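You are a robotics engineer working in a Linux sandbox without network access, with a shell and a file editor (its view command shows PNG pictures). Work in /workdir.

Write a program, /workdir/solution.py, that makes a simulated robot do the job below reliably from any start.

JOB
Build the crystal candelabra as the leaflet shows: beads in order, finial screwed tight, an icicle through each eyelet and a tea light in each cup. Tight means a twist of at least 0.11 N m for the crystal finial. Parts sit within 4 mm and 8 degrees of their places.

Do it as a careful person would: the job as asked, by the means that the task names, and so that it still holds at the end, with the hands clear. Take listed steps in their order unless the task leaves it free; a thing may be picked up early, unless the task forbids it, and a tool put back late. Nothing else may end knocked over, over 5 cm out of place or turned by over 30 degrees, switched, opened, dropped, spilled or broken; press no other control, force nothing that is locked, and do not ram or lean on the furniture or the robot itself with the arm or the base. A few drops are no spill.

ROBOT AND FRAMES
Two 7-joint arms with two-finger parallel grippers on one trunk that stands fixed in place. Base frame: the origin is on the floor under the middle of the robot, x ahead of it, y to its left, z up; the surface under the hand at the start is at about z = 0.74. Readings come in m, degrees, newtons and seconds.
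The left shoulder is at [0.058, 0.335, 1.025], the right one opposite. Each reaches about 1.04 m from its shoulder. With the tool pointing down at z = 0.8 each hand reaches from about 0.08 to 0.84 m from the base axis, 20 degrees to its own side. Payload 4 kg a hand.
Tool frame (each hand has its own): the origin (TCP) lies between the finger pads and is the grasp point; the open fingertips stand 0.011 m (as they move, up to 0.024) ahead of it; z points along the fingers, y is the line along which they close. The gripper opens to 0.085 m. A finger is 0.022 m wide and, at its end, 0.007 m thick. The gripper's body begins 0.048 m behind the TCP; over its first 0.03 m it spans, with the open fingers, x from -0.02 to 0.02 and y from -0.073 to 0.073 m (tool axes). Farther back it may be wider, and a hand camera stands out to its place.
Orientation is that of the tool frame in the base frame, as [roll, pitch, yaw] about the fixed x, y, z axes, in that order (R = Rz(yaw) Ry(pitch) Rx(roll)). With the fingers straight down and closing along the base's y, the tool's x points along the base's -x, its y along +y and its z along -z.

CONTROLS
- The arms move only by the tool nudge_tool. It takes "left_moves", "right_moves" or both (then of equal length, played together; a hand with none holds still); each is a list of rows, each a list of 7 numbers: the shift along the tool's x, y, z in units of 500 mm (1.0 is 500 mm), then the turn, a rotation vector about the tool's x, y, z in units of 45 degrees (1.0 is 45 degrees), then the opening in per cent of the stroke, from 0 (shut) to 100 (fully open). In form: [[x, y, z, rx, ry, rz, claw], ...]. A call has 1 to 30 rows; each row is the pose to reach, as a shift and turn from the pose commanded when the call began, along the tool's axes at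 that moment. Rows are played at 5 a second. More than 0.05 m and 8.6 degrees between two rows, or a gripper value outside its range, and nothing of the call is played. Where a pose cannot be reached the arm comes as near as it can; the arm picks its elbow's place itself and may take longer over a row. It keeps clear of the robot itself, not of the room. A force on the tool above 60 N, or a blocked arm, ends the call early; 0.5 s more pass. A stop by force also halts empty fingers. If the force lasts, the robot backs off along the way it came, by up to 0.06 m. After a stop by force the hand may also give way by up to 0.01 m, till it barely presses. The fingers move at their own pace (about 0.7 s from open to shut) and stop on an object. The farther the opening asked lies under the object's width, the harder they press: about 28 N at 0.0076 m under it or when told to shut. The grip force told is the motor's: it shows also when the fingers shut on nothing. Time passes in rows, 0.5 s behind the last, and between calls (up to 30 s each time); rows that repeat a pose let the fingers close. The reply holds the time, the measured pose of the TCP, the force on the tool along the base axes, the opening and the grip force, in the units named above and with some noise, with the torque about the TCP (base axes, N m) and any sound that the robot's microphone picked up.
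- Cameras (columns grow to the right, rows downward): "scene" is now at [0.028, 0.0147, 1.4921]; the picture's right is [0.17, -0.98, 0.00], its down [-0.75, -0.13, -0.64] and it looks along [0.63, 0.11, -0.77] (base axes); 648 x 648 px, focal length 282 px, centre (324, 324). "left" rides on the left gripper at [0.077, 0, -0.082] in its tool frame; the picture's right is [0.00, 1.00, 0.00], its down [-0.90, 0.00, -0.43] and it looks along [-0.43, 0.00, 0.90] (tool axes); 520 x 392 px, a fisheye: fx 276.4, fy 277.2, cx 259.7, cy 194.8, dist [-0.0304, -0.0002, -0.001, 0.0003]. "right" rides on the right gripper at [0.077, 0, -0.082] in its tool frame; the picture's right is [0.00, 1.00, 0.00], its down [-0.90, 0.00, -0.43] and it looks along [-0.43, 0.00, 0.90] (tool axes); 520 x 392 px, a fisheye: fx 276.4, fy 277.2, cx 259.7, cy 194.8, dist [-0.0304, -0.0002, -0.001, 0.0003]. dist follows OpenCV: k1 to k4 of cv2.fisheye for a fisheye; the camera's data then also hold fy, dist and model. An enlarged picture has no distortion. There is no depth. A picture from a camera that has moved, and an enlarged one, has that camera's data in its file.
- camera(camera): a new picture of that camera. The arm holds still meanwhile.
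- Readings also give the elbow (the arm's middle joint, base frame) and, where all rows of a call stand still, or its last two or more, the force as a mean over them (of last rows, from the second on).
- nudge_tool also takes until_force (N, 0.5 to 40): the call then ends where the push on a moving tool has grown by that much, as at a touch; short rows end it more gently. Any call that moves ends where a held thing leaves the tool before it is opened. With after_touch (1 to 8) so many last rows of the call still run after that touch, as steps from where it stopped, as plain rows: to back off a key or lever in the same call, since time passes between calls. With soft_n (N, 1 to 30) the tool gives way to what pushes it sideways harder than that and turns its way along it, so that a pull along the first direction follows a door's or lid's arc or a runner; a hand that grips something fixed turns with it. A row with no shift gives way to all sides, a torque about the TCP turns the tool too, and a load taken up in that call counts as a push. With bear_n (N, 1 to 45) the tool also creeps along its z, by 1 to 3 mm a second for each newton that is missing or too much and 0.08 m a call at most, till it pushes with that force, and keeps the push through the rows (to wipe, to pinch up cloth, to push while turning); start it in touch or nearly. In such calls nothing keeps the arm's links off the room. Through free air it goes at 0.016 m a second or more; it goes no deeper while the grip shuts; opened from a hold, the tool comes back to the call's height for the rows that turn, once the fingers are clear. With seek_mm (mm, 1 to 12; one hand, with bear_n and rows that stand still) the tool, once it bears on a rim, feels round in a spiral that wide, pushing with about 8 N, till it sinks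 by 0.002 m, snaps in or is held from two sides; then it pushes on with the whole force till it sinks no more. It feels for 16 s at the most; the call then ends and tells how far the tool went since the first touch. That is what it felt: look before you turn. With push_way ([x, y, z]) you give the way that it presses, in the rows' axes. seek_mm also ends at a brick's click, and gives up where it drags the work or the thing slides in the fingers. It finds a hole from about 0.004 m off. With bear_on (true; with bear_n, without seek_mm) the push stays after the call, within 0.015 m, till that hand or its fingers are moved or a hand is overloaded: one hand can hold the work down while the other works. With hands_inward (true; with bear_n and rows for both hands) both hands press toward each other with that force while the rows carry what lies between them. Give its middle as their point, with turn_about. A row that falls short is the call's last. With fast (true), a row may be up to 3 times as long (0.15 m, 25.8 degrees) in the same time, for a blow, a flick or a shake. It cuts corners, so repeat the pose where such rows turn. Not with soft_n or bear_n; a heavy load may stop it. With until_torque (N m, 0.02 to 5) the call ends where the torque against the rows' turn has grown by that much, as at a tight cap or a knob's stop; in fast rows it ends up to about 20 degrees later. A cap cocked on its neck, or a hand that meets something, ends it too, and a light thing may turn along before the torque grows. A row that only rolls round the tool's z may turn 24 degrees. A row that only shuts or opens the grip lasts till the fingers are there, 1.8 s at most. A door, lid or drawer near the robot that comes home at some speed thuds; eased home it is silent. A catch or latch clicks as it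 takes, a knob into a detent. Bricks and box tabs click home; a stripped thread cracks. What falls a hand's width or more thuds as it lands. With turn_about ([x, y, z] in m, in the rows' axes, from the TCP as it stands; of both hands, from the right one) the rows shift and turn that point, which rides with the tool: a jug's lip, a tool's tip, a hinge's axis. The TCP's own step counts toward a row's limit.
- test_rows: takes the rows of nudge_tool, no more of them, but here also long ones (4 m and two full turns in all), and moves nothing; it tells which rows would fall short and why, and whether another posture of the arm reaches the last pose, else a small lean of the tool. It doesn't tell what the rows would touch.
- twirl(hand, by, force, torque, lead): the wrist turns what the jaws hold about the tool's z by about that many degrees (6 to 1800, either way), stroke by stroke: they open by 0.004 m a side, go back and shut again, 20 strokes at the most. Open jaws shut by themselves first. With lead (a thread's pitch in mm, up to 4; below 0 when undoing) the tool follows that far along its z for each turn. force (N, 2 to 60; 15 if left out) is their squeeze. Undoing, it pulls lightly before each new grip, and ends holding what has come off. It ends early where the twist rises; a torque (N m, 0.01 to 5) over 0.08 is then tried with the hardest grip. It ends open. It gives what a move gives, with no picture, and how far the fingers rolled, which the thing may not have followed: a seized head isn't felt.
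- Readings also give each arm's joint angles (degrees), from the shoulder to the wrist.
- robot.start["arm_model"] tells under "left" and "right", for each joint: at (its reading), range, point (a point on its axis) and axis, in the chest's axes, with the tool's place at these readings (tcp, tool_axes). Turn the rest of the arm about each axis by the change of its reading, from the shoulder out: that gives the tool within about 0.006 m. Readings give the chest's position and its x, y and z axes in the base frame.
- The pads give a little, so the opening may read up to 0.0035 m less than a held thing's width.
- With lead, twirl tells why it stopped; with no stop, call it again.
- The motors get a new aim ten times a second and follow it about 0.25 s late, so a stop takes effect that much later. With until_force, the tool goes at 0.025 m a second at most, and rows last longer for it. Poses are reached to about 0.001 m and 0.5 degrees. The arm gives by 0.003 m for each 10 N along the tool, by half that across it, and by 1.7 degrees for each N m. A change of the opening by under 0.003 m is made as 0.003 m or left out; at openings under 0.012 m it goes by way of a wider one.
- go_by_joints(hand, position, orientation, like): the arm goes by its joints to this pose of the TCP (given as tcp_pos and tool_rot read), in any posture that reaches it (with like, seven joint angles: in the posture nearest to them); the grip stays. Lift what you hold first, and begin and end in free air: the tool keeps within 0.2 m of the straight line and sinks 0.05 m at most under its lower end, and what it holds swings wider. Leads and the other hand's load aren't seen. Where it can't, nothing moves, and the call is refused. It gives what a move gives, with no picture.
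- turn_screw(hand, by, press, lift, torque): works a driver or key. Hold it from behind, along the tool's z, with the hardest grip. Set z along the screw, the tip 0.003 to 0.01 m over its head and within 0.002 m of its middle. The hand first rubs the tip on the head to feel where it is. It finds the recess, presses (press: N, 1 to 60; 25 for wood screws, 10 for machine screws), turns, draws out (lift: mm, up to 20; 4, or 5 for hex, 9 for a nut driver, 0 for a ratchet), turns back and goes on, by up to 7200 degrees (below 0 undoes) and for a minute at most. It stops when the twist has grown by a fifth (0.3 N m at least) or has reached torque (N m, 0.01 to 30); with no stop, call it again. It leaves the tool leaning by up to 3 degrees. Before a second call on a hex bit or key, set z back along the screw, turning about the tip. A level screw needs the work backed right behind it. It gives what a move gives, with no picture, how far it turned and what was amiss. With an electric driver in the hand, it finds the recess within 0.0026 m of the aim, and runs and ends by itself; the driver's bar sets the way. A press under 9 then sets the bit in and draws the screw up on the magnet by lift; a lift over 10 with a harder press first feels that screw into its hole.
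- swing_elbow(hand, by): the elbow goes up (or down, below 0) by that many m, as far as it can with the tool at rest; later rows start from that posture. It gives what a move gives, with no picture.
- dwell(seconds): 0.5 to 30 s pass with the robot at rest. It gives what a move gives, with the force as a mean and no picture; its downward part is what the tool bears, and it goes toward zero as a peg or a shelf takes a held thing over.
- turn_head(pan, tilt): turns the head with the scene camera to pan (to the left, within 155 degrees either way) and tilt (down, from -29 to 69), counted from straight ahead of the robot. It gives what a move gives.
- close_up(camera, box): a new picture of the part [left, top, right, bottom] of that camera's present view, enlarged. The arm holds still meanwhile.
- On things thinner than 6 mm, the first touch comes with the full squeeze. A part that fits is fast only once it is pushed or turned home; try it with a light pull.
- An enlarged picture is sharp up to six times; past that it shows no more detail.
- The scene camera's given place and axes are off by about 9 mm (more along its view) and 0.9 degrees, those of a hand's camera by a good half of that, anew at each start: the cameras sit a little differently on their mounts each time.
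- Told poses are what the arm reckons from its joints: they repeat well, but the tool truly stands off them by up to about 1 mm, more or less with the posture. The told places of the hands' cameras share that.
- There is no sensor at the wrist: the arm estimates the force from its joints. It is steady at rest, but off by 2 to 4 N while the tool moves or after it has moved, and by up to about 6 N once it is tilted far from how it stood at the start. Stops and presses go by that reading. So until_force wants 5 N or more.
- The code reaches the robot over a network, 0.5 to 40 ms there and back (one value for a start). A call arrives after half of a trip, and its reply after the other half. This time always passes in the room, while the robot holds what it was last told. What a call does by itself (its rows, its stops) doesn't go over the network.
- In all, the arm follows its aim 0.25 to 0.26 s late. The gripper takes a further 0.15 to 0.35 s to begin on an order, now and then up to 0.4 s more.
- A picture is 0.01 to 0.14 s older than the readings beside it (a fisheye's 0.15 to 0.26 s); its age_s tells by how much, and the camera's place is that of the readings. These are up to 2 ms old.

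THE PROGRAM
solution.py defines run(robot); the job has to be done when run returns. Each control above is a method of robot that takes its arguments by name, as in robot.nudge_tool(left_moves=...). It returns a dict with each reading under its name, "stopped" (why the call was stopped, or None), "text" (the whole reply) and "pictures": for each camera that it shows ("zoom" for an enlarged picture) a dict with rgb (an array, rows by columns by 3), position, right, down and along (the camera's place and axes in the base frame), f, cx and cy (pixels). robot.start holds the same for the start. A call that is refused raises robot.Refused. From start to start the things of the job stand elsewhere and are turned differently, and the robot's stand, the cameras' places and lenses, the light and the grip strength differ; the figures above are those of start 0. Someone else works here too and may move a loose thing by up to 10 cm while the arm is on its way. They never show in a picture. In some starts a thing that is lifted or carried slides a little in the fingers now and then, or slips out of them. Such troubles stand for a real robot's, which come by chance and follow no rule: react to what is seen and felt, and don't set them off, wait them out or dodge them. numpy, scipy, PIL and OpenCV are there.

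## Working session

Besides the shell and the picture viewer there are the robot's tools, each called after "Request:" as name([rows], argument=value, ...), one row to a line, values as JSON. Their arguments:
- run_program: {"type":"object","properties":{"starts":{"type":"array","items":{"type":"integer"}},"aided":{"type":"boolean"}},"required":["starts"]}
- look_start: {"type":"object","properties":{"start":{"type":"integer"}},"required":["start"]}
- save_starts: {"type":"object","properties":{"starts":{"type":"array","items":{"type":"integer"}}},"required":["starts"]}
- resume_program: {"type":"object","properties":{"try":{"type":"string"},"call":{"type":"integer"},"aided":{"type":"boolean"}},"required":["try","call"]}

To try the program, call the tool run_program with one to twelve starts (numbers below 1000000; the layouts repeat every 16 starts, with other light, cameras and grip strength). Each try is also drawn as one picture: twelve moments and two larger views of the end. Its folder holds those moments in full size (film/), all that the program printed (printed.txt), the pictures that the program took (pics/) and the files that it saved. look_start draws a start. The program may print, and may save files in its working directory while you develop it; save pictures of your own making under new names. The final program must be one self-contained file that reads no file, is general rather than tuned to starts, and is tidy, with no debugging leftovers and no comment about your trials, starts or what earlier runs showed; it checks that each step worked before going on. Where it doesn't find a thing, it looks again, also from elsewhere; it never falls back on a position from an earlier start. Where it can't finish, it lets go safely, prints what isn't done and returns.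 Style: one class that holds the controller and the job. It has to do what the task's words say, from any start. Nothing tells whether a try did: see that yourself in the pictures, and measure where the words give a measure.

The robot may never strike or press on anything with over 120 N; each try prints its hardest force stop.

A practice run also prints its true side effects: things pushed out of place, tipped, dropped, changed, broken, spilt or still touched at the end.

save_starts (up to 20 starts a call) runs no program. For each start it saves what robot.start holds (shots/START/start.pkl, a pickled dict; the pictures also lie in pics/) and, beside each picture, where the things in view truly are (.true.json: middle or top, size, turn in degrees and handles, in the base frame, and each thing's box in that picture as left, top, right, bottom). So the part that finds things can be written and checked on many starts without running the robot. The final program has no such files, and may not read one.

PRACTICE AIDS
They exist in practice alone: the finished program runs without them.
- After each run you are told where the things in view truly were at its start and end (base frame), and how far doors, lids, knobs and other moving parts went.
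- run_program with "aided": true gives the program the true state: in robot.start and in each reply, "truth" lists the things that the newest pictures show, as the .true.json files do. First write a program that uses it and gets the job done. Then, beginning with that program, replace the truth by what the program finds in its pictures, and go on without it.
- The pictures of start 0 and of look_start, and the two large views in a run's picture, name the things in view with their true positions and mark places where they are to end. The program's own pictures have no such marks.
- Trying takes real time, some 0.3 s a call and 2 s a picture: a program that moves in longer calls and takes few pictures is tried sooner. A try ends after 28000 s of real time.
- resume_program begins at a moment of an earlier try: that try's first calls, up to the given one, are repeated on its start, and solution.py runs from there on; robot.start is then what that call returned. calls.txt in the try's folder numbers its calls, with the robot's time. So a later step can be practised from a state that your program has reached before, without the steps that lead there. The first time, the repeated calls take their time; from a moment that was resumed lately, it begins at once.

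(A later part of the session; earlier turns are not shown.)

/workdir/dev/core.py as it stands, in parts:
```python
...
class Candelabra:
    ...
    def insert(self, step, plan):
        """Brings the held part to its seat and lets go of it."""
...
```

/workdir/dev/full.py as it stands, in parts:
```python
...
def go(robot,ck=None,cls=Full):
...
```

```bash
cd /workdir && cat solution.py && ls && wc -l src/*.py dev/*.py && cat dev/build.sh && cat dev/upset.py && cat dev/full.py
```

```text
import sys
sys.path.insert(0,'/workdir/dev')
from upset import *
def run(robot): go(robot,cls=Upset)
all_scene.png
dev
m.jpg
m2.jpg
o1.txt
o2.txt
pics
runs
shots
solution.py
src
start0
   106 src/a_geometry.py
   187 src/b_shapes.py
   236 src/c_vision.py
   287 src/c_wsearch.py
   220 src/d_arm.py
   396 src/e_control.py
   514 src/f_job.py
    15 dev/allscans.py
    55 dev/cal0.py
    32 dev/cand2.py
    14 dev/cand3.py
    31 dev/cands.py
  1946 dev/core.py
    16 dev/d1.py
    11 dev/dbg.py
    20 dev/devbot.py
    47 dev/dry.py
    30 dev/dryfall.py
     7 dev/ed.py
    28 dev/exp.py
     4 dev/fails.py
    67 dev/full.py
    17 dev/grid.py
    56 dev/lib0.py
    12 dev/lm.py
    17 dev/mo.py
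    11 dev/mont.py
    16 dev/off.py
    12 dev/pk.py
     8 dev/pm.py
    30 dev/prof.py
    11 dev/show.py
    24 dev/sm.py
    14 dev/t1.py
    16 dev/t10.py
    11 dev/t11.py
    14 dev/t12.py
     9 dev/t13.py
    13 dev/t14.py
    14 dev/t15.py
    14 dev/t16.py
    10 dev/t17.py
    26 dev/t18.py
    15 dev/t19.py
    21 dev/t2.py
     7 dev/t20.py
    15 dev/t21.py
    14 dev/t3.py
    15 dev/t4.py
    10 dev/t5.py
    10 dev/t6.py
    20 dev/t7.py
     9 dev/t8.py
    12 dev/t9.py
     5 dev/tr.py
    18 dev/upset.py
    70 dev/vt.py
    30 dev/x1.py
    21 dev/x2.py
  4916 total
#!/bin/bash
cd /workdir; cat src/*.py > dev/core.py
# rehearsal: lays parts down gently in overturned poses, forgets them, and lets the job find and right them
from full import *
class Upset(Full):
    def __init__(s,robot):
        super().__init__(robot); k=int(abs(robot.start['left_tcp_pos'][0]*1e4+robot.start['right_tcp_pos'][1]*1e4))%2
        s.todo=[dict(foot=(60,126),icicle=(62,),light=(90,135)),dict(spacer=(90,),icicle=(62,),cup=(90,160),light=(90,))][k]; s.rng=np.random.default_rng(k)
        s.todo.pop('foot',0)
    def build(s,step):
        tilts=s.todo.pop(step.kind,None)
        if tilts:
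            items=[i for i in s.loose if i.kind==step.kind]
            for t in tilts:
                for it in items:
                    goals=np.array([T for spot in islice(s.free_spots(it),5) for yaw in range(0,360,30) for T in spins(it.kind,shifted(template(it.kind,t,yaw)[0],spot))[::12]])
                    s.log('UPSET',it.kind,t)
                    if s.move_to(it,goals): items=[s.loose[-1]]; break
            s.loose=without(s.loose,items[0]); s.flush('upset'); s.log('UPSET done'); s.recover()
        super().build(step)
from vt import *
import inspect,io
_fit=core.fit
class Full(Dev):
    KEEP=('mat','scenery','built','loose','mount','parked','opening','held','surveys','lens','offered','tried','refuted','screwed','tight','inspected')
    def __init__(s,robot):
        super().__init__(robot); s.ims=[]; s.labels=[]; s.pics=[]; s.sheetno=0
        def fit2(item,views,others=(),*a,**k):
            r=_fit(item,views,others,*a,**k); who=inspect.stack(0)[1].function
            if who in('measure','take','check_grip','find_seat','in_place','refit'):
                R=s.tool(s.held.hand)[:3,:3] if who=='check_grip' else np.eye(3)
                d=R.T@(middle(r)-middle(item))*1e3; w=R.T@np.degrees(turn_vector(r.T[:3,:3]@item.T[:3,:3].T))
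                s.log(f'  fit {who} {item.kind} {r.score:.2f} n{r.count} d{d.round(1)} w{w.round(1)}'+(' slid' if who=='check_grip' and a else ''))
                if who=='check_grip' and a and r.score<=s.last+.08: return r
                s.last=r.score
                near=k.get('near'); crop=(near[0],near[1]) if near else (middle(r),shape(r.kind).radius*1.15+.006)
                for v in views[:2] if who!='refit' or r.score>.35 else []:
                    s.ims.append(draw(v,[r],others,size=260,crop=crop)); s.labels.append(f'{s.n} {who} {r.score:.2f}'); v.blurred={}
                s.pics.append(dict(n=s.n,who=who,item=item.T.copy(),kind=item.kind,res=r.T.copy(),others=[(o.kind,o.T.copy()) for o in others],views=[slimj(v) for v in views[:2]],a=a,k=k))
            return r
        core.fit=fit2; core.print=s.say
    def say(s,*a): s.log('PRINT',*a)
    def call(s,name,**k):
        r=super().call(name,**k)
        if r.get('heard'): s.log('HEARD',r['heard'])
        return r
    def flush(s,name):
        if s.ims: sheet(s.ims,6,f's{s.sheetno:02d}_{name}.jpg',s.labels); pickle.dump(s.pics,open(f's{s.sheetno:02d}.pkl','wb')); s.sheetno+=1
        s.ims=[]; s.labels=[]; s.pics=[]
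    def make_out(s,views,spots):
        pickle.dump(dict(views=[slimj(v) for v in views],spots=spots,mat=s.mat,scenery=s.scenery,built=s.built,loose=s.loose),open(f'scan{s.surveys}.pkl','wb'))
        super().make_out(views,spots); s.log('world',' '.join(f'{i.kind}{np.round(middle(i)[:2],3).tolist()}'+(f'@{tilt(i):.0f}' if tilt(i)>1 else '') for i in s.loose+s.parts()[:1]),'missing',dict(s.missing()))
    def inspect(s):
        pickle.dump({k:getattr(s,k) for k in s.KEEP},open(f'ck{s.n}.pkl','wb')); s.log('STEP inspect'); sa=s.scan_all
        def scan():
            v,x=sa(); pickle.dump(dict(views=[slimj(w) for w in v],spots=x,mat=s.mat,scenery=s.scenery,built=s.built,loose=s.loose),open('scan99.pkl','wb')); return v,x
        s.scan_all=scan
        try: super().inspect()
        finally: s.flush('inspect'); s.scan_all=sa
    def measure(s,item,views):
        r=super().measure(item,views); s.log(f'  measured {r.score if hasattr(r,"score") else -1:.2f} tilt {tilt(r):.0f} d{((middle(r)-middle(item))*1e3).round(1)}'); return r
    def take(s,item,goals,entry,plan):
        s.log('take',item.kind,middle(item).round(3),f'tilt {tilt(item):.0f}','seat' if entry else 'aside',plan.hand,plan.grip.pitch,f'{plan.cost:.1f}')
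        p=super().take(item,goals,entry,plan); lean=lambda T:angle(T[:3,2],-UP)
        s.log(' took',p and f'pitch {p.grip.pitch} lift {p.grip.lift} lean {lean(p.pick):.0f},{lean(p.place):.0f} drop {p.drop*1e3:.0f} w {s.state[p.hand+"_grip_width"]} F {s.state[p.hand+"_gripper_force"]}'); return p
    def lower(s,goal,start):
        r=super().lower(goal,start); h=s.held.hand; s.log(f' lower left {r*1e3:.1f} off',((s.tool(h)[:2,3]-goal[:2,3])*1e3).round(1),s.state[h+'_force']); return r
    def stroke(s,hand,T,deg):
        r=super().stroke(hand,T,deg); S=s.state; s.log(f' stroke {s.screwed} twist {r:.2f}',S[hand+'_tcp_pos'],s.trace[-2][3][hand+'_force'],s.trace[-2][3][hand+'_grip_width'],S[hand+'_joint angles'][::6]); return r
    def screw_tight(s):
        pickle.dump({k:getattr(s,k) for k in s.KEEP},open(f'ck{s.n}.pkl','wb')); s.log('STEP screw')
        try: super().screw_tight()
        finally: s.flush('screw')
    def build(s,step):
        pickle.dump({k:getattr(s,k) for k in s.KEEP},open(f'ck{s.n}.pkl','wb')); s.log('STEP',len(s.built),step.kind,f'real {time.time()-s.t0:.0f} cpu {time.process_time():.0f}')
        try: super().build(step)
        finally: s.flush(step.kind)
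def slimj(v):
    d=dict(vars(v)); d['blurred']={}; d['rgb']=cv2.imencode('.jpg',v.rgb,[1,97])[1]; return d
def go(robot,ck=None,cls=Full):
    c=cls(robot)
    try:
        if ck:
            vars(c).update(pickle.load(open(ck,'rb'))); rec=c.recover; c.recover=lambda:setattr(c,'recover',rec)
        c.run()
    except Exception: c.log(traceback.format_exc())
    finally: c.flush('end'); c.dump(); print('built',len(c.built)-1,'calls',c.n)
```

```bash
cd /workdir && cat src/f_job.py
```

```text
    # ---- planning

    def effort(self, hand, tools, kind, floor):
        """The strain of tool poses, more where they failed before, infinite under a floor or the other hand's berth."""
        lowest = (tools[..., 2, :3] @ box_corners(padded_hand(girth(kind))[:2]).T).min(-1) + tools[..., 2, 3]
        aside = SIDE[hand] * tools[..., 1, 3] + min(0.52, abs(self.berth(OTHER[hand])[1]))
        wrist = aside - SIDE[hand] * 0.4 * tools[..., 1, 2]
        again = sum(np.linalg.norm((tools - T) * [1, 1, 1, 15], axis=(-2, -1)) < 0.7 for T in self.tried)
        return strain(hand, tools, (lowest > floor + MM) & (aside > 0.23) & (wrist > 0.18)) + again

    def clear(self, path, width, cloud):
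        return all(self.room(T, padded_hand(width), cloud, 2 * MM) > MM for T in path)

    def passes(self, hand, T, rise, width, opening, cloud):
        """Whether the open hand gets to a grip and away again."""
        lifted, back = way_out(hand, T, rise)
        return (self.clear([T], width, cloud) and self.clear([T, back], width + opening, cloud)
                and self.clear(glide(T, lifted, 0.012) + glide(lifted, back, 0.015), width + opening, cloud)
                and ease(hand, np.array([lifted, back])).min() > 0)

    def plan(self, item, goals, entry=0.0, hands=SIDE, things=None, gape=GAPE):
        """The cheapest hand, grip and tool poses that take a part to one of the goals, or None."""
        kind, width, rise = item.kind, girth(item.kind), rise_of(item)
        others = without(self.things() if things is None else things, item)
        tilt = abs(wrap(tilt_of(item), 180 if kind in EITHER_END else 360))
        options = [grip for grip in grips(kind) if abs(abs(grip.pitch) - tilt) < 55 and (tilt > 30 or not grip.short)
                   and (kind != "finial" or not entry or grip.pitch == 0 and abs(grip.T[0, 3]) < MM)]
        if not (options and len(goals)):
            return None
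        entry = SPIKE if hangs(thing(kind, goals[0])) else entry
        ends = [item.T, upturned(item)] if kind in EITHER_END else [item.T]
        starts = np.concatenate([spins(kind, T, 15 if gape == GAPE else 4) for T in ends])
        frames = np.array([grip.T for grip in options])[:, None]
        drops = [entry and max(grip.short, entry - grip.free) for grip in options]
        picks, places = starts @ frames, goals @ frames
        places[..., 2, 3] += np.array(drops)[:, None]
        own = np.array([grip.cost + (drop / 0.035) ** 2 + (entry and grip.pitch > 30) for grip, drop in zip(options, drops)])
        movable = cloud_of([other for other in others if other.kind in BANDS and not among(other, self.parts())])
        floor = floor_under(cloud_of([item])[1:], self.mat).min()
        best = SimpleNamespace(cost=np.inf)
        for hand in hands:
            cloud = self.obstacles(hand, others)
            turning = np.linalg.norm(picks[..., :3, :3] - self.tool(hand)[:3, :3], axis=(-2, -1))
            pick_costs = self.effort(hand, picks, kind, floor) + turning * (0.6 if len(hands) == 1 else 0.05)
            place_costs = self.effort(hand, places, kind, MAT_TOP) + 0.3 * (hand in self.parked) + 0.7 * self.failures[hand]
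            bounds, tried = own + pick_costs.min(1) + place_costs.min(1), Counter()

            def crowding(T):
                return 1.5 * (1 - gap_to(T, padded_hand(width + gape), movable, 7 * MM) / (7 * MM))

            def at_pick(T):
                if not self.passes(hand, T, rise, width, gape, cloud):
                    return np.inf
                part = shape(kind).cloud
                box, carried = np.array([[part.min(0), part.max(0)]]), way_out(hand, T, rise)[1] @ inverse(T) @ item.T
                return crowding(T) if gap_to(carried, box, cloud, 3 * MM) > 2 * MM else np.inf

            def at_place(T):
                above = shifted(T, UP * max(0.02, entry - drops[i] + 0.012))
                fits = (self.passes(hand, T, 0.02, width, RELEASE, cloud) and ease(hand, above) > 0
                        and self.clear(glide(T, above, 0.015), width, cloud))
                return crowding(T) if fits else np.inf

            for i in np.argsort(bounds):
                if bounds[i] >= best.cost - 0.1:
                    break
                tried[options[i].pitch, options[i].lift] += 1
                if tried[options[i].pitch, options[i].lift] > 2:
                    continue
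                pick, cost = cheapest(picks[i], own[i] + pick_costs[i], at_pick, best.cost - place_costs[i].min())
                if pick is not None:
                    twist = np.abs(posture(hand, places[i]).joints[6] - posture(hand, pick).joints[6]) / 400
                    place, cost = cheapest(places[i], cost + place_costs[i] + twist, at_place, best.cost)
                    if place is not None:
                        best = SimpleNamespace(cost=cost, hand=hand, grip=options[i], gape=gape, pick=pick, place=place,
                                               drop=drops[i])
        return best if best.cost < np.inf else None

    def final_plan(self, item, others):
        """A plan that takes a part to its place, among others and what will be built by then."""
        parts = dict(self.built)
        for step in self.steps_left():
            seat = parts[step.host].T @ step.T
            if step.kind == item.kind:
                return self.plan(item, spins(item.kind, seat), step.entry, things=[*parts.values(), *others])
            parts[step.number] = thing(step.kind, seat)
        return None

    def free_spots(self, item):
        """Roomy places on the mat, the best first, that the hand on the side of a part or of its rack can reach."""
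        grid = apply(self.mat, list(product(np.arange(-0.135, 0.136, 0.015), np.arange(-0.345, 0.346, 0.015), [0])))
        home = self.icicle_rack() if item.kind == "icicle" else item
        hand = "left" if apply(inverse(self.mat), middle(home))[1] > 0.05 else "right"
        reach = np.array([[pose(spot + UP * 0.1, tool_turn(azimuth)) for azimuth in (0, 180)] for spot in grid])
        gap = cKDTree(cloud_of(without(self.things(), item))[:, :2]).query(grid[:, :2])[0] - shape(item.kind).radius
        worth = np.minimum(gap, 0.05) - 0.03 * np.linalg.norm((grid - middle(home))[:, :2], axis=1)
        usable = (gap > 0.008) & (self.effort(hand, reach, item.kind, MAT_TOP).min(1) < 1.5)
        usable &= (np.linalg.norm((grid - middle(item))[:, :2], axis=1) > 0.05) | (tilt_of(item) > 7)
        while usable.any():
            spot = grid[usable][np.argmax(worth[usable])]
            usable &= np.linalg.norm(grid - spot, axis=1) > 0.05
            yield spot

    def icicle_rack(self):
        return next(item for item in self.scenery if item.kind == "icicle rack")

    def standing(self, item):
        """Goals that stand a part up where it can be taken to its place: on the mat, or an icicle in its rack."""
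        others = without(self.scenery + self.loose, item)
        if item.kind == "icicle":
            holes = [hole for hole in holes_of(self.icicle_rack()) if not overlaps(hole, self.loose, 5 * MM)]
            return np.array([T for hole in holes for T in spins("icicle", hole.T)])
        plans = ((spot, self.final_plan(thing(item.kind, pose(spot)), others)) for spot in self.free_spots(item))
        spots = (spot for spot, plan in plans if plan is not None and plan.cost < AWKWARD)
        return np.array([T for spot in islice(spots, 4) for T in spins(item.kind, pose(spot))])

    def lying(self, item, tilt, further):
        """Goals that lay a part on the mat at a tilt, turned so that it can be taken to further goals or to its place."""
        others, goals = without(self.scenery + self.loose, item), []
        for spot in islice(self.free_spots(item), 10):
            for yaw in range(0, 360, 45):
                laid = thing(item.kind, shifted(template(item.kind, tilt, yaw)[0], spot))
                plan = self.plan(laid, further, things=others + self.parts()) if len(further) else self.final_plan(laid, others)
                if plan is not None and plan.cost < AWKWARD:
                    goals += list(spins(item.kind, laid.T)[::12])
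            if len(goals) > 16:
                break
        return np.array(goals)

    # ---- handling

    def measure(self, item, views):
        """Where a loose part is seen to be, close to where it was."""
        others = around_of(item, self.things())
        seen = fit(item, views, others, 3 * MM, stiffness=UPRIGHT if hangs(item) else leeway(5 * MM, 10))
        if item.kind in ROUND:
            seen = find_axis(seen, views, others, 9)
        elif not hangs(item) and item.kind != "crown":
            seen = find_lean(seen, views, others)
        if seen.score < 0.28:
            self.refuted.append(item)
            raise Trouble(f"the {item.kind} is not where it was")
        return stood_up(seen) if tilt_of(seen) < 7 and item.kind != "crown" else seen

    def take(self, item, goals, entry, plan):
        """Picks a part up for one of the goals; gives the final plan, or None if a close look spoils it."""
        hand, kind, rise = plan.hand, item.kind, rise_of(item)
        self.park(OTHER[hand])
        self.failures[hand] += 1
        self.tried.append(plan.pick)
        self.opening[hand] = girth(kind) + plan.gape
        views = self.look_twice(hand, way_out(hand, plan.pick, rise)[1], middle(item), shape(kind).radius,
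                                around_of(item, self.things()))
        self.tried.pop()
        seen = self.measure(item, views)
        item.T = settled(seen, self.mat).T
        plan = self.plan(item, goals, entry, [hand], gape=plan.gape)
        if plan is None:
            return None
        self.tried += [plan.pick, plan.place]
        lifted, back = way_out(hand, plan.pick, rise)
        self.travel(hand, back)
        self.move(hand, shifted(plan.pick, UP * 0.02) if rise > 0.02 else lifted, until_force=9)
        again = fit(seen, [self.look(hand, middle(item), shape(kind).radius + 0.012)], around_of(item, self.things()),
                    stiffness=leeway([3 * MM, 3 * MM, 0.1 * MM], [0.1, 0.1, 3]))
        slip = (middle(again) - middle(seen)) * [1, 1, 0]
        if again.count > 20 and again.score < 0.25 or np.linalg.norm(slip) > 4 * MM:
            raise Trouble(f"the {kind} is not where it was")
        self.move(hand, shifted(plan.pick, slip), 0.004, until_force=9)
        self.set_opening(hand, girth(kind) - SQUEEZE)
        if not -3.5 * MM < self.width(hand) - girth(kind) < 3.5 * MM:
            raise Trouble(f"the {kind} is not between the fingers")
        if (plan.pick @ inverse(plan.grip.T))[:3, 2] @ again.T[:3, 2] < 0:
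            again.T = upturned(again)
        self.lift(hand, item, centred(kind, inverse(self.tool(hand)) @ again.T), girth(kind))
        return plan

    def lift(self, hand, item, grip, width):
        """Takes up the part that the fingers have shut on."""
        self.loose = without(self.loose, item)
        self.held = SimpleNamespace(kind=item.kind, hand=hand, grip=grip, width=width, source=self.tool(hand),
                                    rise=rise_of(item))
        lifted, back = way_out(hand, self.tool(hand), self.held.rise)
        self.play(hand, glide(self.tool(hand), lifted, 0.01) + glide(lifted, back, 0.02))

    def check_grip(self):
        """Measures how the held part sits in the fingers."""
        hand, T = self.held.hand, self.tool(self.held.hand)
        item, = self.in_hand(T)
        views = [self.look(hand, middle(item), shape(item.kind).radius + 0.012)]
        seen = fit(item, views, stiffness=leeway(MM, [1, 4, 1], T[:3, :3]))
        slid = fit(item, views, (), 4 * MM, stiffness=leeway([4 * MM, MM, 5 * MM], [1, 15, 1], T[:3, :3]))
        if slid.score > seen.score + 0.065 + 3 / (1 + seen.count):
            seen = slid
        if seen.score < 0.28:
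            raise Trouble(f"the {item.kind} is not seen in the fingers")
        self.held.grip = inverse(T) @ (find_tip(seen, views[0], T[:3, 1]) if item.kind == "icicle" else seen).T

    def aim(self, seat):
        """The tool pose that puts the held part at a seat with the least turn."""
        hand, kind = self.held.hand, self.held.kind
        part = self.tool(hand) @ self.held.grip
        R = squared(seat, part)[:3, :3] if kind == "crown" else swing(part[:3, 2], seat[:3, 2]) @ part[:3, :3]
        goal = pose(seat[:3, 3], R) @ inverse(self.held.grip)
        if self.room(goal, hand_boxes(girth(kind)), self.obstacles(hand), MM) < -2.5 * MM:
            raise Trouble(f"the {kind} has slid too far in the fingers")
        return goal

    def line_up(self, seat, height):
        """Brings the held part to a height over a seat, as it truly sits in the fingers; gives the tool pose at the seat."""
        for _ in range(3):
            self.travel(self.held.hand, shifted(self.aim(seat), UP * height))
            self.check_grip()
            goal = self.aim(seat)
            if self.is_at(self.held.hand, shifted(goal, UP * height), 3 * MM, 5):
                return goal
        raise Trouble(f"the {self.held.kind} does not keep still in the fingers")

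    def lower(self, goal, start):
        """Lowers the held part from a height over its goal, slowly at both ends; gives the height that is left."""
        hand = self.held.hand
        heights = [start]
        while heights[-1] > -MM:
            heights.append(heights[-1] - (1.5 if heights[-1] > start - 0.012 or heights[-1] < 0.008 else 4.5) * MM)
        for part in (heights[:2] + heights[1:2], heights[2:]):
            if self.play(hand, [shifted(goal, UP * max(height, -MM)) for height in part], until_force=6):
                break
        return self.tool(hand)[2, 3] - goal[2, 3]

    def let_go(self):
        """Opens the fingers a little and draws the hand back; gives the part that it held."""
        hand = self.held.hand
        item, = self.in_hand(self.tool(hand))
        self.held = None
        self.set_opening(hand, max(girth(item.kind), self.width(hand) - 2 * MM) + RELEASE)
        self.withdraw(hand)
        return item

    def come_over(self, hand, T):
        lifted, back = way_out(hand, T)
        self.travel(hand, back)
        self.move(hand, lifted, until_force=9)

    def withdraw(self, hand):
        lifted, back = way_out(hand, self.tool(hand))
        self.play(hand, glide(self.tool(hand), lifted, 0.007) + glide(lifted, back, 0.02))

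    def set_down(self, plan):
        """Puts the held part on the mat or in its rack."""
        hand, seat = self.held.hand, plan.place @ inverse(plan.grip.T)
        rise = rise_of(thing(self.held.kind, seat)) - plan.drop
        self.travel(hand, way_out(hand, plan.place, rise)[1])
        if self.lower(self.line_up(seat, rise), rise - 4 * MM) > SEATED:
            raise Trouble(f"the spot for the {self.held.kind} is not free")
        self.loose.append(settled(self.let_go(), self.mat, plan.drop + SEATED))
        del self.tried[-2:]
        self.failures[hand] -= 1

    def move_to(self, item, goals):
        """Moves a part to one of some goals, if need be with the fingers barely open."""
        for gape in (GAPE, NARROW):
            plan = self.plan(item, goals, gape=gape)
            if plan := plan and self.take(item, goals, 0.0, plan):
                self.set_down(plan)
                return True
        return False

    def shift(self, item):
        """Moves a part to a free spot, as near to upright as can be; tells whether it could be moved at all."""
        goals, tilt = self.standing(item), round(tilt_of(item))
        if self.move_to(item, goals):
            return True
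        for stage in [stage for stage in STAGES.get(item.kind, ()) if stage < tilt - 15] + [tilt] * (tilt > 40):
            goals = self.lying(item, stage, goals)
            if self.move_to(item, goals):
                if stage != tilt:
                    self.recover()
                return True
        return False

    def rough_plan(self, item):
        """The cheapest way to get the fingers round a part and bring it to a free spot as it lies, or None."""
        (picks, widths), spots = rough_grips(item), list(islice(self.free_spots(item), 4))
        foot = np.r_[middle(item)[:2], cloud_of([item])[1:, 2].min()]
        moves = np.array([pose(spot, about_z(yaw)) @ pose(-foot) for spot in spots for yaw in range(0, 360, 30)])
        best = SimpleNamespace(cost=np.inf)
        for hand in SIDE if spots else ():
            cloud = self.obstacles(hand, without(self.things(), item))
            costs = self.effort(hand, picks, item.kind, TABLE_TOP) + widths / 0.03
            i, cost = cheapest(range(len(picks)), costs, lambda i: cost_unless(
                self.passes(hand, picks[i], 0.02, widths[i], RELEASE, cloud)), best.cost)
            if i is not None:
                costs = cost + self.effort(hand, moves @ picks[i], item.kind, MAT_TOP) + np.linspace(0, 1, len(moves))
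                place, cost = cheapest(moves @ picks[i], costs, lambda T: cost_unless(
                    self.passes(hand, T, 0.02, widths[i], GAPE, cloud)), best.cost)
                if place is not None:
                    best = SimpleNamespace(cost=cost, hand=hand, pick=picks[i], place=place, width=widths[i])
        return best if best.cost < np.inf else None

    def pull_out(self, item):
        """Takes a part in any way that the fingers fit round it, lays it down in the open and looks how it lies."""
        plan = self.rough_plan(item)
        if plan is None:
            return False
        hand = plan.hand
        self.park(OTHER[hand])
        self.tried.append(plan.pick)
        self.opening[hand] = plan.width + RELEASE
        self.come_over(hand, plan.pick)
        self.move(hand, plan.pick, 0.004, until_force=9)
        self.set_opening(hand, min(plan.width, girth(item.kind)) - 2 * SQUEEZE)
        self.lift(hand, item, inverse(self.tool(hand)) @ item.T, self.opening[hand] + 6 * MM)
        self.come_over(hand, plan.place)
        self.lower(plan.place, 0.016)
        self.loose.append(self.let_go())
        self.recover()
        return True

    def make_way(self, item):
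        """Moves a part that cannot be taken as it is needed, or else what lies next to it."""
        def shift_beside(gap):
            beside = around_of(item, self.loose, gap)
            return any(map(self.shift, sorted(beside, key=lambda other: np.linalg.norm(middle(other) - middle(item)))))

        if not (self.shift(item) or shift_beside(0.03) or not hangs(item) and self.pull_out(item) or shift_beside(0.06)):
            self.refuted.append(item)
            raise Trouble(f"the {item.kind} cannot be reached", PATIENCE / 4)

    def fetch(self, step):
        """Picks up a part for a step."""
        goals = spins(step.kind, self.built[step.host].T @ step.T)
        for attempt in range(6):
            parts = [item for item in self.loose if item.kind == step.kind]
            if not parts:
                raise Trouble(f"no {step.kind} was found", PATIENCE / 2)
            plans = [(item, self.plan(item, goals, step.entry)) for item in parts]
            plans = sorted((pair for pair in plans if pair[1]), key=lambda pair: pair[1].cost)
            if not plans:
                self.make_way(parts[0])
            elif attempt or plans[0][1].cost < AWKWARD or not self.shift(plans[0][0]):
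                if plan := self.take(plans[0][0], goals, step.entry, plans[0][1]):
                    return plan
        raise Trouble(f"no {step.kind} could be picked up", PATIENCE / 4)

    def find_seat(self, step, T):
        """Looks from near T at the place where the held part goes in."""
        host = self.built[step.host]
        mouth, radius = apply(host.T @ step.T, UP * step.entry), 0.022 if step.kind == "light" else 0.009
        others = without(self.parts(), host)
        views = self.look_twice(self.held.hand, T, mouth, radius, others)
        for view in views:
            view.held = self.in_hand(view.hands[list(SIDE).index(self.held.hand)][0])
        seen = fit(host, views, others, 3 * MM, stiffness=leeway(4 * MM, 0.01), near=(mouth, radius + 0.02))
        if seen.score < 0.3:
            raise Trouble(f"the place of the {step.kind} is not where it was")
        self.follow(step.host, seen.T)
        return seen.T @ step.T

    def insert(self, step, plan):
        """Brings the held part to its seat and lets go of it."""
        hand, start = plan.hand, step.entry - plan.drop + 5 * MM
        above = shifted(plan.place, UP * (start + 7 * MM))
        self.offer(step, hand, way_out(hand, plan.place)[1])
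        for aside in (0, 0, 1.5 * MM, -1.5 * MM):
            seat = shifted(self.find_seat(step, above), UP * plan.drop + unit(np.cross(above[:3, 1], UP)) * aside)
            goal = self.line_up(seat, start)
            if self.lower(goal, start) < (THREAD + 2.5 * MM if step.number == FINIAL else SEATED):
                self.let_go()
                return
            above = shifted(goal, UP * (start + 7 * MM))
            self.play(hand, glide(self.tool(hand), above, 0.01))
        raise Trouble(f"the {step.kind} does not go in")

    def offer(self, step, hand, T):
        """Notes from where, beside its host, a hand can look at a step's place."""
        self.offered[step.number] = (hand, shifted(T, -self.built[step.host].T[:3, 3]))

    def confirm(self, step):
        """Looks whether a step's part sits in its place, and counts it to the candelabra only if it does."""
        (hand, T), host = self.offered[step.number], self.built[step.host].T
        self.park(OTHER[hand])
        due = self.built[step.number] = thing(step.kind, host @ step.T)
        if step.number == FINIAL and not self.tight:
            due.T = shifted(due.T, UP * max(0.0, THREAD - LEAD * self.screwed / 360))
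        others = without(self.parts(), due)
        try:
            views = self.look_twice(hand, shifted(T, host[:3, 3]), middle(due), shape(step.kind).width, others)
        finally:
            del self.built[step.number]
        if seen := in_place(due, views, others):
            self.built[step.number] = stood_up(seen) if step.kind in ("crown", "cup") else due
        return step.number in self.built

    def stroke(self, hand, T, degrees):
        """Grips the finial at T, turns it while bearing on it, and lets go; gives the twist that it put up."""
        self.move(hand, T)
        self.set_opening(hand, girth("finial") - 1.5 * SQUEEZE)
        if abs(self.width(hand) - girth("finial")) > 4 * MM:
            raise Trouble("the finial is not between the fingers")
        self.roll(hand, degrees, PRESS)
        loaded = self.state[hand + "_torque"][2]
        self.set_opening(hand, girth("finial") + RELEASE)
        self.screwed += degrees
        return loaded - self.state[hand + "_torque"][2]

    def screw_tight(self):
        """Runs the finial down in long strokes and goes on in short ones until its twist has twice been enough."""
        hand, step = self.offered[FINIAL][0], STEPS[FINIAL - 1]
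        self.park(OTHER[hand])
        top = apply(self.built[BASE].T @ step.T, UP * (THREAD + BANDS["finial"][3] * MM + fingertip(girth("finial"))))
        options = np.array([pose(top, tool_turn(azimuth)) for azimuth in range(0, 360, 5)])
        first = options[np.argmin(np.abs(posture(hand, options).joints[6]))] @ pose(R=about_z(-67.5))

        def at(rolled):
            return first @ pose((0, 0, min(THREAD, LEAD * self.screwed / 360)), about_z(rolled))

        self.opening[hand] = girth("finial") + GAPE
        self.come_over(hand, at(0))
        self.move(hand, at(0), 0.01, until_force=9)
        rolled, last, stiff = 0, self.screwed + 9 * 360, [False]
        while not self.tight and self.screwed < last:
            degrees = 10 if stiff[-1] else 135 if self.screwed + 135 <= 360 * THREAD / LEAD - 45 else 15
            stiff.append(self.stroke(hand, at(rolled), degrees) > TWIST)
            self.tight = sum(stiff[-3:]) > 1
            rewind = (rolled + degrees) * (rolled + degrees >= 135)
            self.roll(hand, -rewind, -PRESS)
            rolled += degrees - rewind
        self.withdraw(hand)
        self.offer(step, hand, self.tool(hand))
        views = self.look_twice(hand, self.tool(hand), middle(self.built[CROWN]), shape("crown").width, [])
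        self.find_candelabra([self.built[BASE].T @ pose(R=about_z(yaw)) for yaw in range(0, -45, -7)], views)
        if not (self.tight and self.confirm(step)):
            self.tight = False
            raise Trouble("the finial does not come tight")

    def clear_round_base(self):
        """Moves away the parts that could not be taken from under the crown."""
        for item in list(self.loose):
            near = np.linalg.norm(middle(item) - self.built[BASE].T[:3, 3]) < 0.17
            if near and item.kind != "crown" and self.final_plan(item, self.scenery) is None:
                self.shift(item)

    def build(self, step):
        """Fetches a step's part, puts it in and looks whether it is there."""
        if step.number == CROWN:
            self.clear_round_base()
        self.insert(step, self.fetch(step))
        if step.number == FINIAL:
            self.screwed = 0
        if not self.confirm(step):
            raise Trouble(f"the {step.kind} is not in its place")
        self.tried, self.failures = [], Counter()

    def free_hands(self):
        """Puts back what is still held, and draws the open hands away from whatever they were at."""
        held = self.held
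        if held is not None and self.width(held.hand) > held.width - 4 * MM:
            lifted, back = way_out(held.hand, held.source, held.rise)
            if not self.is_at(held.hand, held.source, held.rise, 5):
                self.travel(held.hand, back)
            self.play(held.hand, glide(self.tool(held.hand), lifted, 0.01) + glide(lifted, held.source, 0.003), until_force=6)
            self.loose.append(self.let_go())
        self.held = None
        for hand in SIDE.keys() - self.parked:
            if self.tool(hand)[2, 3] < 1.0:
                self.set_opening(hand, max(self.opening[hand], self.width(hand) + RELEASE))
                self.withdraw(hand)

    def recover(self):
        """Frees the hands and looks at everything anew, also from elsewhere while parts are missing."""
        self.free_hands()
        for _ in ELSEWHERE:
            self.make_out(*self.scan_all())
            if not self.missing():
                break

    def inspect(self):
        """Looks the finished candelabra over and strikes off the parts that have left their places."""
        self.inspected = True
        views = self.scan_all()[0]
        self.find_candelabra([self.built[BASE].T], views)
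        for step in STEPS[FINIAL:]:
            part = self.built[step.number]
            if step.host not in self.built:
                del self.built[step.number]
            elif not in_place(part, best_views(views, part, 4), without(self.parts(), part), 2):
                self.confirm(step)
        if self.steps_left():
            raise Trouble(f"a {self.steps_left()[0].kind} has left its place")

    def run(self):
        setbacks = (Trouble, self.robot.Refused, ValueError, LookupError, cv2.error)
        sure, troubles = False, Counter()
        while (self.steps_left() or not self.inspected) and troubles[len(self.built)] < PATIENCE:
            try:
                if not sure:
                    self.recover()
                sure = True
                if FINIAL in self.built and not self.tight:
                    self.screw_tight()
                elif self.steps_left():
                    self.build(self.steps_left()[0])
                else:
                    self.inspect()
            except setbacks as trouble:
                print("Looking again:", trouble)
                sure = False
                troubles[len(self.built)] += getattr(trouble, "weight", 2)
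        for action in (self.free_hands, lambda: self.park("left"), lambda: self.park("right")):
            with suppress(*setbacks):
                action()
        undone = [step.kind for step in self.steps_left()] + ["tightening the finial"] * (not self.tight)
        print("Not done: " + ", ".join(undone) if undone else "The candelabra is built.")
```

```bash
cd /workdir && bash dev/build.sh && cat > solution.py <<'E'
import sys
sys.path.insert(0,'/workdir/dev')
from full import *
def run(robot): go(robot)
E
cat dev/sm.py; df -h /workdir | tail -1; du -sh runs
```

```text
# compact summary of runs: python dev/sm.py 018 [start]
import sys,glob,re
for d in sorted(glob.glob(f'/workdir/runs/{sys.argv[1]}_start{sys.argv[2] if len(sys.argv)>2 else "*"}')):
    print('==',d.split('/')[-1]); L=open(d+'/log.txt').read().split('\n'); step=''; tw=[]
    for l in L:
        if ' STEP ' in l: step=' '.join(l.split()[3:5]); continue
        m=re.search(r'fit (\w+) (\w+) ([\d.]+) n(\d+) d\[(.*?)\] w\[(.*?)\]',l)
        if m:
            dd=[abs(float(x)) for x in m[5].split()]; w=[abs(float(x)) for x in m[6].split()]
            if m[1]!='refit' and (float(m[3])<.45 or max(dd[:2])>2.8 or dd[2]>3.5 or m[1] not in('measure',) and max(w)>4.5) and 'slid' not in l: print(step,'|',re.sub(' +',' ',l))
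        elif 'lower left' in l:
            if float(l.split()[4])>(2 if 'finial' not in step else 7.5): print(step,'|',l)
        elif ' measured ' in l or 'changed by as much' in l: pass
        elif ' stroke ' in l: tw.append((int(l.split()[3]),float(l.split()[5])))
        elif ' take ' in l:
            if 'aside' in l and 'finial' not in l: print(step,'|',re.sub(' +',' ',l))
        elif ' took ' in l:
            if 'None' in l: print(step,'|',l)
        elif ' world ' in l: 
            if 'missing {}' not in l: print(l[:14],l[l.index('missing'):])
        elif 'STOP' in l and 'finial' in step: pass
        elif l.startswith('  ') or 'left the tool' in l and 'STOP' in l: pass
        elif l: print(step,'|',l.replace('PRINT Looking again','T').replace('; the commanded pose is now the measured one','')[:150])
    if tw: print('  twist',max([t for a,t in tw if a<2100]+[0]),tw[-4:])
/dev/vda        252G   11G   71G  13% /
8.9G	runs
```

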